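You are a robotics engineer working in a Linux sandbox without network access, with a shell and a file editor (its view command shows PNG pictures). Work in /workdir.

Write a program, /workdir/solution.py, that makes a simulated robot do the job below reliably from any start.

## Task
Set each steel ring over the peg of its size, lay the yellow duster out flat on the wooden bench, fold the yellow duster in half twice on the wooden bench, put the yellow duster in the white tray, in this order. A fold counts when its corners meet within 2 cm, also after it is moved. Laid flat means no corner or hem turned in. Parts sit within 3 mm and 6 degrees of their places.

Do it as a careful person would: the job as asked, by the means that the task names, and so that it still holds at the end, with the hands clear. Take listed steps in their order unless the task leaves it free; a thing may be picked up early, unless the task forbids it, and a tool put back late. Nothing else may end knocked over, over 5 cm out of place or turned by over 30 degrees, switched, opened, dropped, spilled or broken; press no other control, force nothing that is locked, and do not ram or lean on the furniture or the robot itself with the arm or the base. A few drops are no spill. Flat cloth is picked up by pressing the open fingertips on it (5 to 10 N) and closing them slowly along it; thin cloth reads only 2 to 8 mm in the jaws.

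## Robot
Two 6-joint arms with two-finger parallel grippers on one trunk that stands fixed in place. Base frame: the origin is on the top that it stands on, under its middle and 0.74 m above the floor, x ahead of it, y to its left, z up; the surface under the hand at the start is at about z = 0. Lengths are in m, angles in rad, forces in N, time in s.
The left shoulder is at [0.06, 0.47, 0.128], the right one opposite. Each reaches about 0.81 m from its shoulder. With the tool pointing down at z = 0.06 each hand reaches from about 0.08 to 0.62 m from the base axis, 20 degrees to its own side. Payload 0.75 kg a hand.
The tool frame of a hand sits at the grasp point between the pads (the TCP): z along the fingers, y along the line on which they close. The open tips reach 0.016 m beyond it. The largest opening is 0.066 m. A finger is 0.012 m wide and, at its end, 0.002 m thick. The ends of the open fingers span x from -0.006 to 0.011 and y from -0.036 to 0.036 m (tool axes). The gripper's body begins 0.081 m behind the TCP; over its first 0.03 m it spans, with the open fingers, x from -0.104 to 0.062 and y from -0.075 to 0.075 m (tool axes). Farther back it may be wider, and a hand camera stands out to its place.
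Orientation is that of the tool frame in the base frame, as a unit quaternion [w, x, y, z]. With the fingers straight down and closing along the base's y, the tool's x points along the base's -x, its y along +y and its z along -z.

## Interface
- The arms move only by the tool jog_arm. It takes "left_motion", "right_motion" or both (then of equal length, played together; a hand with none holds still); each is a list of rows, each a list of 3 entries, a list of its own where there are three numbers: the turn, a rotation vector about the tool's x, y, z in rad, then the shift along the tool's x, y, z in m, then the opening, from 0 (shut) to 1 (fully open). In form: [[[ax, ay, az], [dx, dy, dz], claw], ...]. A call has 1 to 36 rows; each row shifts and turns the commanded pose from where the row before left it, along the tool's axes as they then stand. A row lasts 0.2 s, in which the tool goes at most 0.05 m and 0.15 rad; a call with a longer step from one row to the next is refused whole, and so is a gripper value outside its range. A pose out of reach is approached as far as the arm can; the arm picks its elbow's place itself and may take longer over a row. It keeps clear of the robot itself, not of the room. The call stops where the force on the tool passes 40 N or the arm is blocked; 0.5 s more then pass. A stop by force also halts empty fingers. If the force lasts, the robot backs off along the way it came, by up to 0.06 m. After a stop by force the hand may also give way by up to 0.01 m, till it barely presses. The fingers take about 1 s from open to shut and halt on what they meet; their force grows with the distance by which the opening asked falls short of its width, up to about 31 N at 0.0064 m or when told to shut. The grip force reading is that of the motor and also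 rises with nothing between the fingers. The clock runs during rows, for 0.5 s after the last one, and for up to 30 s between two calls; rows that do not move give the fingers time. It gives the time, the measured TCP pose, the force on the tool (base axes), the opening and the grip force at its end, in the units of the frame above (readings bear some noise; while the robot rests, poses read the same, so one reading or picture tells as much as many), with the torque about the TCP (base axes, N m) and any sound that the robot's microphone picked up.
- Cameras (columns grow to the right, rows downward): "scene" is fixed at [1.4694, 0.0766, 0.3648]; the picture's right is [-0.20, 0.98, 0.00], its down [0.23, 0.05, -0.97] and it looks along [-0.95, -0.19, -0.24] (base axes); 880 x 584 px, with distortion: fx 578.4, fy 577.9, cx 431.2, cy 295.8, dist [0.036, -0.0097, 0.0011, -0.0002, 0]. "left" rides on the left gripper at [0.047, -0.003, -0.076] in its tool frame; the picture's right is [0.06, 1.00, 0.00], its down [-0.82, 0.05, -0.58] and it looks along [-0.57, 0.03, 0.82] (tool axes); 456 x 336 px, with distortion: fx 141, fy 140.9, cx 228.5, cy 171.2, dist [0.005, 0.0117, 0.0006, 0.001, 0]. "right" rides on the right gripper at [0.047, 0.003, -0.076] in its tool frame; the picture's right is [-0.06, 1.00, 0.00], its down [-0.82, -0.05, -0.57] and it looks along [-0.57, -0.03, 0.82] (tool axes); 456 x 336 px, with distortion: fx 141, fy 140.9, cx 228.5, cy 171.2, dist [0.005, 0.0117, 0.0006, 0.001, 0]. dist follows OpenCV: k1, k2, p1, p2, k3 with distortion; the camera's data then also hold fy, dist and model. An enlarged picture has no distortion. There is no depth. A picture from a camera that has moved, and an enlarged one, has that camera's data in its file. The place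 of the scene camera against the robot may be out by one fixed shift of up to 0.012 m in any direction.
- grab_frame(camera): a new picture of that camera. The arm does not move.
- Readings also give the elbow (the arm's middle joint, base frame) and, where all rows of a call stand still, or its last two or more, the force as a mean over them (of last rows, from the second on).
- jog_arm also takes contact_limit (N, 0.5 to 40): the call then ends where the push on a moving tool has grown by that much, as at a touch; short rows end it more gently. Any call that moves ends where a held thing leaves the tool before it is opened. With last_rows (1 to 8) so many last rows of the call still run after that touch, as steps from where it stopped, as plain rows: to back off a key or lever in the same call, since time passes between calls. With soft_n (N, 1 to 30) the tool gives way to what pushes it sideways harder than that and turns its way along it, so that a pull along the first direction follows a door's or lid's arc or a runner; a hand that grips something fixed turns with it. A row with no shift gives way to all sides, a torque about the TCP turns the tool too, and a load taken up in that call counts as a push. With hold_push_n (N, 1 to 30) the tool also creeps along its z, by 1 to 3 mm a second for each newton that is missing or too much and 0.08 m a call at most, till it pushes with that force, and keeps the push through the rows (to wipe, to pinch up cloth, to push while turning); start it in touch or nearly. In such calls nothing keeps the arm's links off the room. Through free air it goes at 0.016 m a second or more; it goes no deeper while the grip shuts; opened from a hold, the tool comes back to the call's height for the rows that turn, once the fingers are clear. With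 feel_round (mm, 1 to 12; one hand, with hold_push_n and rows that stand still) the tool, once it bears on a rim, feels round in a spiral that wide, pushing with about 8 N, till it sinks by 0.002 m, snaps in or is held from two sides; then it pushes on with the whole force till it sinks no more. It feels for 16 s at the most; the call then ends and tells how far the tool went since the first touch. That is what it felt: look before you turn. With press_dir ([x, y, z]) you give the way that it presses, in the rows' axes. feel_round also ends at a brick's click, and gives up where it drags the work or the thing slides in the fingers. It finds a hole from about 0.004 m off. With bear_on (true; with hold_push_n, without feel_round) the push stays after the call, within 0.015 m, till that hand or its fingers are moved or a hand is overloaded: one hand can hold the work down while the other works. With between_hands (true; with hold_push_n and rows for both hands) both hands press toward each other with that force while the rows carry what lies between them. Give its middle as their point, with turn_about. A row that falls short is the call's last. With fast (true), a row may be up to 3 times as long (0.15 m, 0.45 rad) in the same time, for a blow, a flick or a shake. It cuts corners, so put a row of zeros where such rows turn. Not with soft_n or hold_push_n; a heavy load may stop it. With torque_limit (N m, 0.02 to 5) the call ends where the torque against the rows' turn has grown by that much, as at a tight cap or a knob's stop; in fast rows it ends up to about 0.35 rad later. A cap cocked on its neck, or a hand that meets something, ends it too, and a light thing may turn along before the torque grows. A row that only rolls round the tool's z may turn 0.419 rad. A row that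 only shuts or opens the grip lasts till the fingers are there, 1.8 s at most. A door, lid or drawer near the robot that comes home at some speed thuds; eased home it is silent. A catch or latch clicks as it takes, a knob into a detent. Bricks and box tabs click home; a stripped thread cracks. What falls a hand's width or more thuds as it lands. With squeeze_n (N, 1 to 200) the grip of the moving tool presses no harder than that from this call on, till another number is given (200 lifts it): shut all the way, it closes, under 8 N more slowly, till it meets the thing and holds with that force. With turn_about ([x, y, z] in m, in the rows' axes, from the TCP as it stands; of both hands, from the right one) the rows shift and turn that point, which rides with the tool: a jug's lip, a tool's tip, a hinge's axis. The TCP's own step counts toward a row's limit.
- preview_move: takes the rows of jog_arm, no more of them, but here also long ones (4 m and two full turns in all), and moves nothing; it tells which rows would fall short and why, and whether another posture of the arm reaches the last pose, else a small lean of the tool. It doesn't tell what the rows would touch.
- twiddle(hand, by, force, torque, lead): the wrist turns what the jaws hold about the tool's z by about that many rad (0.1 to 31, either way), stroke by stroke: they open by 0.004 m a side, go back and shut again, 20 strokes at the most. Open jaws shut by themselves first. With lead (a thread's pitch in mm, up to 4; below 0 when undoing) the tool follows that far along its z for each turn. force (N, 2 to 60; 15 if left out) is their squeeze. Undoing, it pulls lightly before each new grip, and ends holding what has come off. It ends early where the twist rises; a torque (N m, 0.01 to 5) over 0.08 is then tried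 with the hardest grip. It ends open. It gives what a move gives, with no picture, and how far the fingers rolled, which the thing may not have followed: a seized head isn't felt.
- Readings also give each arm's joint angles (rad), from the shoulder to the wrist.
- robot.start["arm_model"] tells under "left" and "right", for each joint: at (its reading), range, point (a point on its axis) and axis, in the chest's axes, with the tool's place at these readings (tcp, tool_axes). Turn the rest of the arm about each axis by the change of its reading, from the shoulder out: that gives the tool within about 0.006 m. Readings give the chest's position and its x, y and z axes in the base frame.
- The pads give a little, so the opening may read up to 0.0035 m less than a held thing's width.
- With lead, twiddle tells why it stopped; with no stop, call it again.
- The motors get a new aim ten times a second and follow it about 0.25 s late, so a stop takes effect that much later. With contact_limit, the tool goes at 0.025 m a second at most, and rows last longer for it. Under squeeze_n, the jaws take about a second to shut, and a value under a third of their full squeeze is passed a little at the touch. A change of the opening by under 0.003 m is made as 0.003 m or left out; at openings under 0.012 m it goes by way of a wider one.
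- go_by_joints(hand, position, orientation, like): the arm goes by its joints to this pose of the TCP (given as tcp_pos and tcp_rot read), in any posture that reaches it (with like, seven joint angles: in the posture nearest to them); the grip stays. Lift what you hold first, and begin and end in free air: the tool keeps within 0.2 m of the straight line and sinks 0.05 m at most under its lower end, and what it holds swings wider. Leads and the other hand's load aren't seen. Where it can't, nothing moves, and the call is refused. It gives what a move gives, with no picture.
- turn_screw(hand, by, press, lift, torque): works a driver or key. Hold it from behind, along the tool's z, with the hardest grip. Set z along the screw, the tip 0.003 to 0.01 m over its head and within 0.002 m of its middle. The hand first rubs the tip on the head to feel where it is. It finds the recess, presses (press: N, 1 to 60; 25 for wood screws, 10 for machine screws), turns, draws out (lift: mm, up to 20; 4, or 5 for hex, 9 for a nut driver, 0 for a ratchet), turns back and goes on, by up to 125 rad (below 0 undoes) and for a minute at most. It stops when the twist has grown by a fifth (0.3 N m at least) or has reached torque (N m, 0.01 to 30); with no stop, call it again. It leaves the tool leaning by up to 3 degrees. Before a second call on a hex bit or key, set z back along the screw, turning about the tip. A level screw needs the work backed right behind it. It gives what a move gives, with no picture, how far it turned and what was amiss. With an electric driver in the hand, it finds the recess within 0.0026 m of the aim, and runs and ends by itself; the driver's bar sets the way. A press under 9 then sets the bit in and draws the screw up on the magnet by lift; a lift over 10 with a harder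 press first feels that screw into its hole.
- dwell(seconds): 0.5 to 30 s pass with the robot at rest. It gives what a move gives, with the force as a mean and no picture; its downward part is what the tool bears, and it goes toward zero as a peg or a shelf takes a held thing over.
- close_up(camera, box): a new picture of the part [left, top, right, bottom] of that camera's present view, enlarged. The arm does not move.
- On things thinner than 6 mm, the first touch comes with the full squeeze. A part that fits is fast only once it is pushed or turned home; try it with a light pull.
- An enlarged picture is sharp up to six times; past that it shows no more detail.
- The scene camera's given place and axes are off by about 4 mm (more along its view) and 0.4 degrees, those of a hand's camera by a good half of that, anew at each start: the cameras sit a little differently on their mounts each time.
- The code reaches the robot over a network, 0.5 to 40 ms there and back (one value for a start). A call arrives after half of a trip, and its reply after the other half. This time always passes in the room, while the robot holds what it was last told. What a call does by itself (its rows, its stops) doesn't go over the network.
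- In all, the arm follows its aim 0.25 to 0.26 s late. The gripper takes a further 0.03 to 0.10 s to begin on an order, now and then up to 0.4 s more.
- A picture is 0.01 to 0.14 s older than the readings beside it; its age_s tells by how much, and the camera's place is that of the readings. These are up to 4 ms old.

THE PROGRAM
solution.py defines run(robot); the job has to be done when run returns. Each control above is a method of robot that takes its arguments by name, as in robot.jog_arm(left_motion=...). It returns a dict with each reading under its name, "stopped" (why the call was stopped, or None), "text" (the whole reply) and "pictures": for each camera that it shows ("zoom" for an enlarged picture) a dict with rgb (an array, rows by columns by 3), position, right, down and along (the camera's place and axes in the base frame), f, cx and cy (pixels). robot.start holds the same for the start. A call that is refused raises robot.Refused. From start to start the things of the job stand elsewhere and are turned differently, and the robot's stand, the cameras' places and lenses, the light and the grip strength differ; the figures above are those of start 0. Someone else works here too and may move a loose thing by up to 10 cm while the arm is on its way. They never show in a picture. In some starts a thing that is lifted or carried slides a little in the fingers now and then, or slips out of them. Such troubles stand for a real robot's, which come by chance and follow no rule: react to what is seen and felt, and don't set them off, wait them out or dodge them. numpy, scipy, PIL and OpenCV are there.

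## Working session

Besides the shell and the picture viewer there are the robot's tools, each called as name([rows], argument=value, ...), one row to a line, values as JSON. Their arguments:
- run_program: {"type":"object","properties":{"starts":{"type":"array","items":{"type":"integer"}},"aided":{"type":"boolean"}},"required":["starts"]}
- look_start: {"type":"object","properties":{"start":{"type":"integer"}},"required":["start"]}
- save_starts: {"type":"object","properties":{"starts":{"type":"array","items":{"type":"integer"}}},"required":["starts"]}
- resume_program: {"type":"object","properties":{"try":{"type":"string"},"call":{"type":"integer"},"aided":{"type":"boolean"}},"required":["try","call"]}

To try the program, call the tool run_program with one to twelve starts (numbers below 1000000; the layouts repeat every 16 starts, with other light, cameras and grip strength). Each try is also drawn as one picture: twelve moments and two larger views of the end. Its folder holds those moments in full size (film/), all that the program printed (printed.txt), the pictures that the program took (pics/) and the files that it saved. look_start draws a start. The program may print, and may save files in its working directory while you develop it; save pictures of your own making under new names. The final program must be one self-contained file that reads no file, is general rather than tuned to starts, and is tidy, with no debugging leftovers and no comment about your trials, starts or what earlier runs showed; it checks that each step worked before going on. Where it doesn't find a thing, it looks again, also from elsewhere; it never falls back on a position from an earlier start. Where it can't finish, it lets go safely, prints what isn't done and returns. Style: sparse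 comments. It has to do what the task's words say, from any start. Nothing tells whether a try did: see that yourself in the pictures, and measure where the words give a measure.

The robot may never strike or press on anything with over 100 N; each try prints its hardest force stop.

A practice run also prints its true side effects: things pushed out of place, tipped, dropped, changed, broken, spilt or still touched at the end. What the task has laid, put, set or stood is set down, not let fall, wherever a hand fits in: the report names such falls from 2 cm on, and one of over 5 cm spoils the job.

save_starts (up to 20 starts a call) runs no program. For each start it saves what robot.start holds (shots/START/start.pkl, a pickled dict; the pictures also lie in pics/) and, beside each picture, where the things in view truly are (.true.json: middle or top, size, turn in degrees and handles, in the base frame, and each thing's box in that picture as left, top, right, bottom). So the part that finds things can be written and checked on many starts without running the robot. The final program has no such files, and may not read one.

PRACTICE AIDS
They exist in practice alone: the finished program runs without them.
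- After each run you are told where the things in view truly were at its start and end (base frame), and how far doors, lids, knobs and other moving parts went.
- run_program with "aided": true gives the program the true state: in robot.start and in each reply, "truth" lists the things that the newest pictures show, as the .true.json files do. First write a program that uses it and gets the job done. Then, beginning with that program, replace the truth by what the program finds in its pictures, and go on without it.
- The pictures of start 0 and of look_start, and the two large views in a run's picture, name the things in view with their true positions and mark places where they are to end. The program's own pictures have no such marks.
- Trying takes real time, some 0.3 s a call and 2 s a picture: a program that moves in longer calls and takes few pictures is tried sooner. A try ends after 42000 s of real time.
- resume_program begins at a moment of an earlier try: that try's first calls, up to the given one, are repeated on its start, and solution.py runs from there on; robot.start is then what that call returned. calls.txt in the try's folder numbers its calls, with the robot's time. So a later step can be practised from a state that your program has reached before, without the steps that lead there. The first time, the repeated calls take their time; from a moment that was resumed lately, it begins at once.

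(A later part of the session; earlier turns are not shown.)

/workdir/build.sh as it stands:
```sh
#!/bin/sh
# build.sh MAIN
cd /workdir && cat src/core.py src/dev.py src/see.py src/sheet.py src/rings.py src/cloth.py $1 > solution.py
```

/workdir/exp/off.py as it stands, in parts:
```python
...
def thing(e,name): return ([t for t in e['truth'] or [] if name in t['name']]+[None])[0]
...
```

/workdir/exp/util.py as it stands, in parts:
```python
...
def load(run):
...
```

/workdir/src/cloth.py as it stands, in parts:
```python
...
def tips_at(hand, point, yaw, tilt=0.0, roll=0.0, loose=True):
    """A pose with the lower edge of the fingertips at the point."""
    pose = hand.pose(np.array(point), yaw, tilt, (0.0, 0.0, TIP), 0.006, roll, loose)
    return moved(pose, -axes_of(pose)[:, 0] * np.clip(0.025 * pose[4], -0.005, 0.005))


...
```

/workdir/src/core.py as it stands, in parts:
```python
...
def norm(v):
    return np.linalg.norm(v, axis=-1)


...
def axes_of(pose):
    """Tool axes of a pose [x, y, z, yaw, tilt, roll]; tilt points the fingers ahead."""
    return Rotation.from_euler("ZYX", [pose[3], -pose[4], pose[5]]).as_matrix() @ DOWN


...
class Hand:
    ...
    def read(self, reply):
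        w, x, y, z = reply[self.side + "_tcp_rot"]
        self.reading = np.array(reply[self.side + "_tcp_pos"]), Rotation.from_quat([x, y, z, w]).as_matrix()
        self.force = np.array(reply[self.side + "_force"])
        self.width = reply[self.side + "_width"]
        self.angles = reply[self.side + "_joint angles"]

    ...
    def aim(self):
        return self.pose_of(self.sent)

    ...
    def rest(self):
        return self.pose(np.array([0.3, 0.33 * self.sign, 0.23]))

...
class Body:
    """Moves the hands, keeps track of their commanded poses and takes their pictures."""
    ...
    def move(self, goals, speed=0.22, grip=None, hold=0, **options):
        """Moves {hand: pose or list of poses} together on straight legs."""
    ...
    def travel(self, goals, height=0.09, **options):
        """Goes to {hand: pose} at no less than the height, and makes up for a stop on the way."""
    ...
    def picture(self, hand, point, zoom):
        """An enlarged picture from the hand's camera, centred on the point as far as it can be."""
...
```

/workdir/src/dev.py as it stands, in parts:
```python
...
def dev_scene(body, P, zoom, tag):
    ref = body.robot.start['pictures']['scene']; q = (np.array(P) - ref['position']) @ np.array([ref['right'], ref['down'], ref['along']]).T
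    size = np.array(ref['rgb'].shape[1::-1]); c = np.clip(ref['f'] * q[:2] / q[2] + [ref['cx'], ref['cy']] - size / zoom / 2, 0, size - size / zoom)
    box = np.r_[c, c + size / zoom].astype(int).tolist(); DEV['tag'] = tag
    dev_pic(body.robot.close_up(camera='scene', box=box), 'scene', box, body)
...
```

```bash
cd /workdir && cat > /tmp/v.py <<'E'
exec(open('/workdir/exp/off.py').read())
L=load('023_start70'); last=None
for e in L:
    t=thing(e,'tray')
    if t:
        if last is None: print(t)
        c=np.array([v for k,v in t.items() if k in('centre','top','middle','top_centre','top_middle')][0])
        if (last is None or norm(c-last)>.004): last=c; print(e['n'],e['t'],e['tag'],c,t.get('yaw'))
E
python3 /tmp/v.py; python3 exp/util.py 8 250 'over[012]|tray' runs/023_start70
```

```text
{'name': 'white tray', 'top': [0.593, 0.353, 0.003], 'size': [0.21, 0.21], 'yaw': 89.0}
0 3.4 survey [0.593 0.353 0.003] 89.0
208 883.9 down stow [0.379 0.35  0.003] 95.0
220 944.2 up first [0.373 0.351 0.003] 94.0
```

View /tmp/a.png

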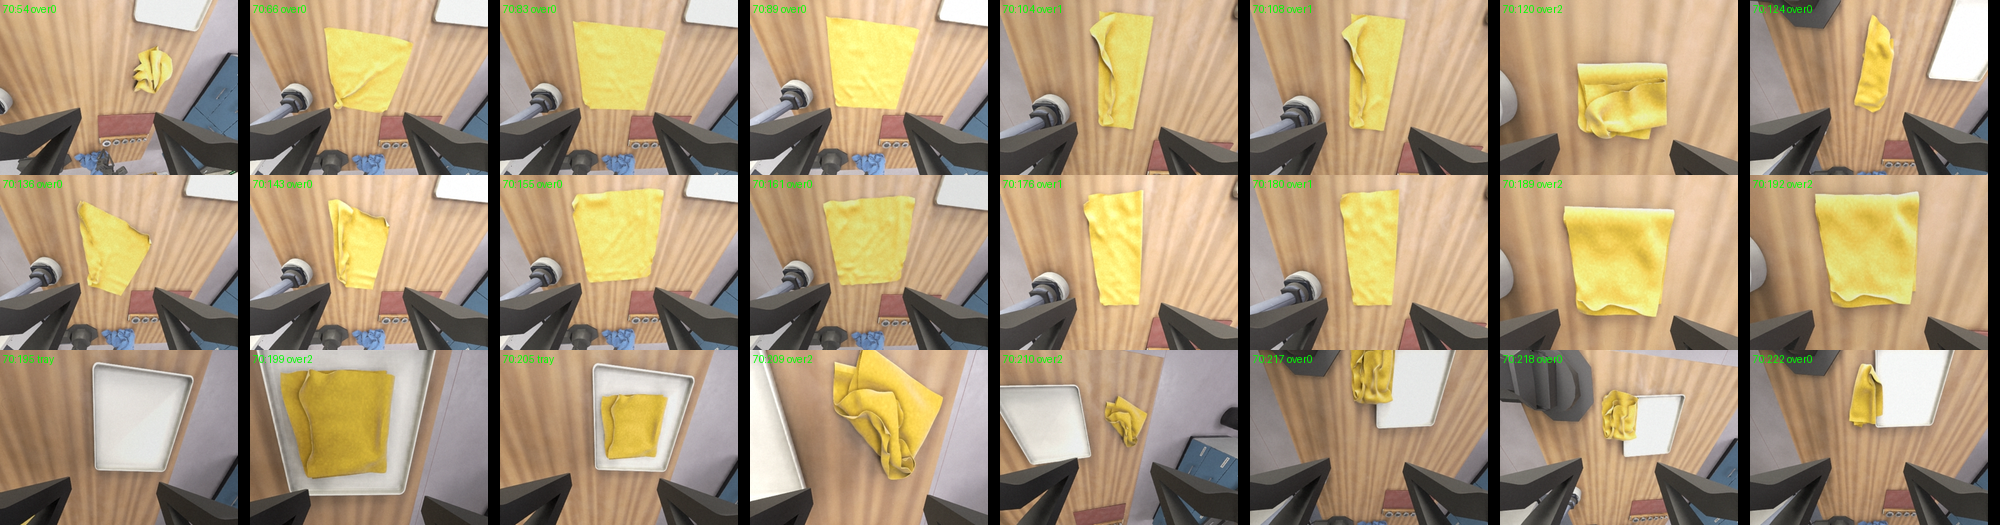

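```bash
cd /workdir && cat > exp/t1.py <<'E'


def run(robot):
    body = Body(robot); L, R = body.hands
    def show(tag, goals):
        print(tag, *[f"{h.side[0]} {((h.now - g)[:3] * 1000).round().tolist()} {((h.now - g)[3:]).round(2).tolist()} F {h.force.round().tolist()} j6 {h.angles[6]:.1f}" for h, g in goals.items()])
    def pair(x, y, z, gap, yaws, tilts):
        return {R: tips_at(R, (x - gap / 2, y, z), yaws[0], tilts[0]), L: tips_at(L, (x + gap / 2, y, z), yaws[1], tilts[1])}
    for name, yaws, tilts in (('back', (np.pi, 0), (-0.2, -0.2)), ('same', (0, 0), (0.38, -0.38)), ('face', (0, -np.pi), (0.55, 0.55))):
        try:
            body.travel({R: R.rest, L: L.rest})
            far = pair(0.275, 0.03, 0.1, 0.24, yaws, tilts)
            body.move({h: np.r_[h.aim[:3], far[h][3], 0, 0] for h in far}); body.move(far); show(name + ' far', far)
            for gap in (0.13, 0.11, 0.095, 0.08):
                g = pair(0.275, 0.03, 0.04, gap, yaws, tilts); ok = body.move(g, speed=0.08); show(f'{name} {gap} {ok}', g)
                if gap == 0.11: dev_scene(body, (0.275, 0.03, 0.12), 2.5, name); body.picture(L, L.tips, 1.0); body.picture(R, R.tips, 1.0)
                if not ok or max(norm((h.now - g[h])[:3]) for h in g) > 0.03: break
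            g = pair(0.275, 0.03, 0.1, 0.12, yaws, tilts); body.move(g)
            for y in (-0.13, 0.1):
                g = pair(0.275, y, 0.16, 0.12, yaws, tilts); ok = body.move(g); show(f'{name} y {y} {ok} roll {g[R][5]:.2f} {g[L][5]:.2f}', g)
            body.move(far); body.move({h: np.r_[h.rest[:3], far[h][3], 0, 0] for h in far})
        except Trouble as t: print(name, t)
    body.travel({R: R.rest, L: L.rest})
    for x, lean in ((0.25, 0.5), (0.22, 0.5), (0.22, 0.75), (0.19, 0.5)):
        try:
            g = {h: tips_at(h, (x, 0.03 + 0.125 * h.sign, 0.03), -h.sign * np.pi / 2, 0.0, h.sign * lean) for h in (L, R)}
            body.travel(g); show(f'lean {x} {lean} z {axes_of(g[L])[:, 2].round(2)} {g[L][4:].round(2)}', g)
        except Trouble as t: print('lean', t)
E
./build.sh exp/t1.py && python3 exp/mock.py 5 2>&1 | tail -8 | cut -c1-150
```

```text
face 0.08 True r [0.0, -0.0, 0.0] [0.0, 0.0, 0.0] F [0, 0, 0] j6 -0.6 l [-0.0, -0.0, -0.0] [0.0, -0.0, -0.0] F [0, 0, 0] j6 0.7
face y -0.13 True roll 0.00 0.65 r [0.0, -0.0, 0.0] [0.0, 0.0, 0.0] F [0, 0, 0] j6 -0.6 l [0.0, -0.0, -0.0] [0.0, 0.0, -0.0] F [0, 0, 0] j6 0.7
face y 0.1 True roll 0.08 0.00 r [0.0, 0.0, 0.0] [0.0, 0.0, 0.0] F [0, 0, 0] j6 -0.6 l [0.0, 0.0, 0.0] [0.0, -0.0, 0.0] F [0, 0, 0] j6 0.7
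lean 0.25 0.5 z [ 0.48  0.   -0.88] [0.  0.5] l [0.0, -0.0, 0.0] [-0.0, 0.0, 0.0] F [0, 0, 0] j6 0.7 r [0.0, -0.0, -0.0] [0.0, -0.0, -0.0] F [0, 0, 0]
lean 0.22 0.5 z [ 0.48  0.   -0.88] [0.  0.5] l [0.0, -0.0, 0.0] [-0.0, 0.0, 0.0] F [0, 0, 0] j6 0.7 r [0.0, -0.0, -0.0] [0.0, -0.0, -0.0] F [0, 0, 0]
lean 0.22 0.75 z [ 0.68  0.   -0.73] [0.   0.75] l [0.0, -0.0, 0.0] [-0.0, 0.0, -0.0] F [0, 0, 0] j6 0.7 r [0.0, -0.0, 0.0] [0.0, -0.0, 0.0] F [0, 0, 
lean 0.19 0.5 z [ 0.48  0.   -0.88] [0.  0.5] l [0.0, -0.0, 0.0] [-0.0, 0.0, 0.0] F [0, 0, 0] j6 0.7 r [0.0, -0.0, 0.0] [0.0, -0.0, 0.0] F [0, 0, 0] j
5 time 76 calls 50 pics 9 cpu 1 rings 6 cloth state 0
```

run_program(starts=[0])

```text
start 0: the program ran to its end; ended at 79 s after 50 calls; force stops 0; side effects: none; picture: runs/024_start0/film.png
truly, at the start (base frame, m): eight millimetre setting ring middle [0.262, -0.141, 0.007], turned -117.0 degrees; twelve millimetre setting ring middle [0.474, -0.058, 0.007], turned 151.0 degrees; sixteen millimetre setting ring middle [0.505, -0.175, 0.017], turned 74.0 degrees; twenty millimetre setting ring middle [0.585, 0.052, 0.007], turned -152.0 degrees; twenty-four millimetre setting ring middle [0.37, -0.119, 0.017], turned 113.0 degrees; thirty millimetre setting ring middle [0.652, -0.19, 0.017], turned 75.0 degrees; yellow duster middle [0.49, 0.114, 0.019], its own corners [[0.46, 0.045, 0.001], [0.412, 0.153, 0.001], [0.454, 0.189, 0.001], [0.581, 0.144, 0.001]], 23% lying open; wooden bench top [0.335, -0.05, 0.0], turned 90.0 degrees; white tray top [0.584, 0.359, 0.003], turned 91.0 degrees; red kit board middle [0.53, -0.22, 0.008], turned 90.0 degrees; ring stand middle [0.53, -0.3, 0.027], turned 90.0 degrees; plated test bolt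 middle [0.48, -0.05, -0.152], turned 90.0 degrees; plated test bolt middle [0.48, 0.015, -0.152], turned 90.0 degrees; plated test bolt middle [0.48, -0.115, -0.152], turned 90.0 degrees; duster tray middle [0.584, 0.359, 0.011], turned 91.0 degrees
truly, at the end (base frame, m): eight millimetre setting ring middle [0.262, -0.141, 0.007], turned -117.0 degrees; twelve millimetre setting ring middle [0.474, -0.058, 0.007], turned 151.0 degrees; sixteen millimetre setting ring middle [0.505, -0.175, 0.017], turned 74.0 degrees; twenty millimetre setting ring middle [0.585, 0.052, 0.007], turned -152.0 degrees; twenty-four millimetre setting ring middle [0.37, -0.119, 0.017], turned 113.0 degrees; thirty millimetre setting ring middle [0.652, -0.19, 0.017], turned 75.0 degrees; yellow duster middle [0.49, 0.114, 0.019], its own corners [[0.46, 0.045, 0.001], [0.412, 0.153, 0.001], [0.454, 0.189, 0.001], [0.581, 0.144, 0.001]], 23% lying open; wooden bench top [0.335, -0.05, 0.0], turned 90.0 degrees; white tray top [0.584, 0.359, 0.003], turned 91.0 degrees; beige kit board middle [0.395, 0.17, -0.189], turned 90.0 degrees; plated test bolt middle [0.48, -0.115, -0.152], turned 90.0 degrees; plated test bolt middle [0.48, -0.05, -0.152], turned 90.0 degrees; bolt jig middle [0.465, 0.17, -0.177], turned 90.0 degrees; red kit board middle [0.53, -0.22, 0.008], turned 90.0 degrees; plated test bolt middle [0.48, 0.015, -0.152], turned 90.0 degrees; ring stand middle [0.53, -0.3, 0.027], turned 90.0 degrees
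0.01, 0.01, 0.01] F [-2.0, -4.0, 1.0] j6 1.6 l [2.0, 2.0, -10.0] [0.01, -0.0, 0.02] F [9.0, -10.0, -1.0] j6 0.9
same 0.095 True r [-2.0, -2.0, 2.0] [-0.01, 0.01, -0.0] F [-2.0, -11.0, 1.0] j6 1.5 l [3.0, 2.0, -10.0] [0.01, -0.0, 0.02] F [6.0, -7.0, -2.0] j6 0.9
same 0.08 True r [-2.0, -2.0, 3.0] [-0.0, 0.01, -0.0] F [-2.0, -10.0, -0.0] j6 1.5 l [3.0, 1.0, -9.0] [0.01, -0.01, 0.02] F [8.0, -10.0, -2.0] j6 0.9
same y -0.13 True roll 0.00 -0.62 r [-3.0, 3.0, -2.0] [-0.0, 0.01, 0.0] F [0.0, 7.0, 1.0] j6 1.5 l [2.0, 2.0, -16.0] [0.01, -0.01, 0.04] F [1.0, -2.0, -2.0] j6 1.0
same y 0.1 True roll 0.12 0.00 r [2.0, -3.0, -1.0] [-0.0, 0.01, -0.01] F [-2.0, -15.0, -4.0] j6 1.4 l [2.0, -7.0, -5.0] [0.0, -0.0, 0.0] F [8.0, -9.0, 3.0] j6 0.9
face far r [-0.0, -5.0, 2.0] [0.01, 0.01, -0.01] F [1.0, -10.0, -2.0] j6 1.7 l [2.0, 3.0, -0.0] [0.0, -0.0, -0.01] F [-10.0, 10.0, -2.0] j6 -2.3
face 0.13 True r [-2.0, 2.0, 8.0] [-0.01, 0.01, 0.02] F [-0.0, 0.0, 2.0] j6 1.7 l [3.0, -0.0, 2.0] [0.0, -0.0, -0.0] F [-1.0, 2.0, 1.0] j6 -2.2
face 0.11 True r [-2.0, 0.0, 7.0] [-0.01, 0.0, 0.01] F [-1.0, -5.0, 2.0] j6 1.7 l [3.0, 0.0, -11.0] [0.02, 0.01, -0.03] F [12.0, -13.0, -1.0] j6 -2.2
face 0.095 True r [-1.0, -1.0, 3.0] [-0.0, 0.0, 0.0] F [-0.0, -9.0, 1.0] j6 1.7 l [4.0, 1.0, -10.0] [0.02, 0.01, -0.02] F [11.0, -12.0, -0.0] j6 -2.2
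face 0.08 True r [-3.0, -1.0, 3.0] [-0.0, 0.0, 0.0] F [-2.0, -9.0, -0.0] j6 1.7 l [3.0, 1.0, -9.0] [0.02, 0.01, -0.02] F [10.0, -12.0, -1.0] j6 -2.2
face y -0.13 True roll 0.00 0.65 r [-2.0, 1.0, -1.0] [-0.0, 0.0, 0.01] F [0.0, 7.0, 1.0] j6 1.6 l [2.0, 3.0, -16.0] [0.01, 0.01, -0.03] F [10.0, -14.0, 2.0] j6 -2.1
face y 0.1 True roll 0.08 0.00 r [2.0, -3.0, 1.0] [-0.0, 0.01, -0.0] F [-0.0, -16.0, -3.0] j6 1.4 l [2.0, -3.0, -6.0] [0.01, 0.01, -0.0] F [11.0, -9.0, 2.0] j6 -2.3
lean 0.25 0.5 z [ 0.48 -0.   -0.88] [0.  0.5] l [2.0, 0.0, 4.0] [-0.0, 0.01, 0.0] F [0.0, -0.0, 3.0] j6 0.2 r [2.0, 1.0, 8.0] [-0.01, 0.02, -0.01] F [1.0, 1.0, 3.0] j6 0.2
lean 0.22 0.5 z [ 0.48  0.   -0.88] [0.  0.5] l [2.0, -2.0, 5.0] [0.0, 0.01, 0.01] F [1.0, -1.0, 2.0] j6 0.3 r [1.0, 1.0, 7.0] [-0.0, 0.02, -0.01] F [0.0, 1.0, 2.0] j6 0.2
lean 0.22 0.75 z [ 0.68  0.   -0.73] [0.   0.75] l [3.0, -1.0, 7.0] [0.01, 0.01, 0.01] F [0.0, -2.0, 3.0] j6 0.6 r [2.0, 1.0, 6.0] [0.0, 0.02, -0.0] F [0.0, 1.0, 4.0] j6 0.5
lean 0.19 0.5 z [ 0.48  0.   -0.88] [0.  0.5] l [1.0, -3.0, 6.0] [-0.01, 0.01, 0.01] F [-0.0, -1.0, 4.0] j6 0.3 r [-1.0, 2.0, 6.0] [0.0, 0.02, -0.01] F [0.0, 2.0, 3.0] j6 0.3
```

```bash
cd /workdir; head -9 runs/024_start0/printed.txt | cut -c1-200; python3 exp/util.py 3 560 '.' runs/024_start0
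```

```text
back far r [0.0, -4.0, 1.0] [0.01, -0.0, 0.0] F [-2.0, -9.0, -2.0] j6 -1.7 l [1.0, 3.0, -1.0] [0.0, 0.0, 0.01] F [-9.0, 11.0, -3.0] j6 0.9
back 0.13 True r [-1.0, 1.0, 7.0] [-0.01, -0.01, -0.01] F [0.0, 1.0, 3.0] j6 -1.7 l [3.0, 1.0, -10.0] [0.0, -0.0, 0.02] F [9.0, -10.0, -0.0] j6 0.9
back 0.11 True r [-2.0, -2.0, 3.0] [-0.01, -0.01, -0.0] F [-1.0, -9.0, 0.0] j6 -1.7 l [4.0, 1.0, -9.0] [0.0, -0.0, 0.02] F [8.0, -10.0, -1.0] j6 0.9
back 0.095 True r [-3.0, -2.0, 1.0] [-0.0, -0.01, 0.0] F [-3.0, -11.0, -2.0] j6 -1.8 l [3.0, 2.0, -9.0] [0.0, -0.0, 0.02] F [8.0, -9.0, -0.0] j6 0.9
back 0.08 True r [-4.0, -2.0, 2.0] [0.0, -0.01, 0.0] F [-5.0, -10.0, -1.0] j6 -1.8 l [5.0, 1.0, -9.0] [0.01, -0.0, 0.02] F [8.0, -10.0, -1.0] j6 1.0
back y -0.13 True roll 0.00 -0.55 r [-3.0, 2.0, -1.0] [-0.0, -0.01, -0.0] F [1.0, 8.0, 1.0] j6 -1.8 l [-2.0, 1.0, -3.0] [-0.01, -0.0, 0.02] F [-7.0, 13.0, -3.0] j6 1.0
back y 0.1 True roll -0.15 0.00 r [3.0, -2.0, -0.0] [-0.0, -0.01, 0.01] F [-2.0, -14.0, -4.0] j6 -1.8 l [1.0, -4.0, -7.0] [0.0, -0.01, 0.01] F [7.0, -9.0, 2.0] j6 0.9
same far r [-1.0, -4.0, 2.0] [0.01, 0.01, -0.01] F [0.0, -9.0, -1.0] j6 1.6 l [4.0, 3.0, 0.0] [0.01, -0.0, 0.01] F [-9.0, 11.0, -3.0] j6 0.9
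same 0.13 True r [-2.0, 2.0, 7.0] [-0.01, 0.01, 0.01] F [0.0, 2.0, 2.0] j6 1.6 l [2.0, 1.0, -6.0] [0.0, -0.0, 0.01] F [8.0, -9.0, -0.0] j6 0.9
```

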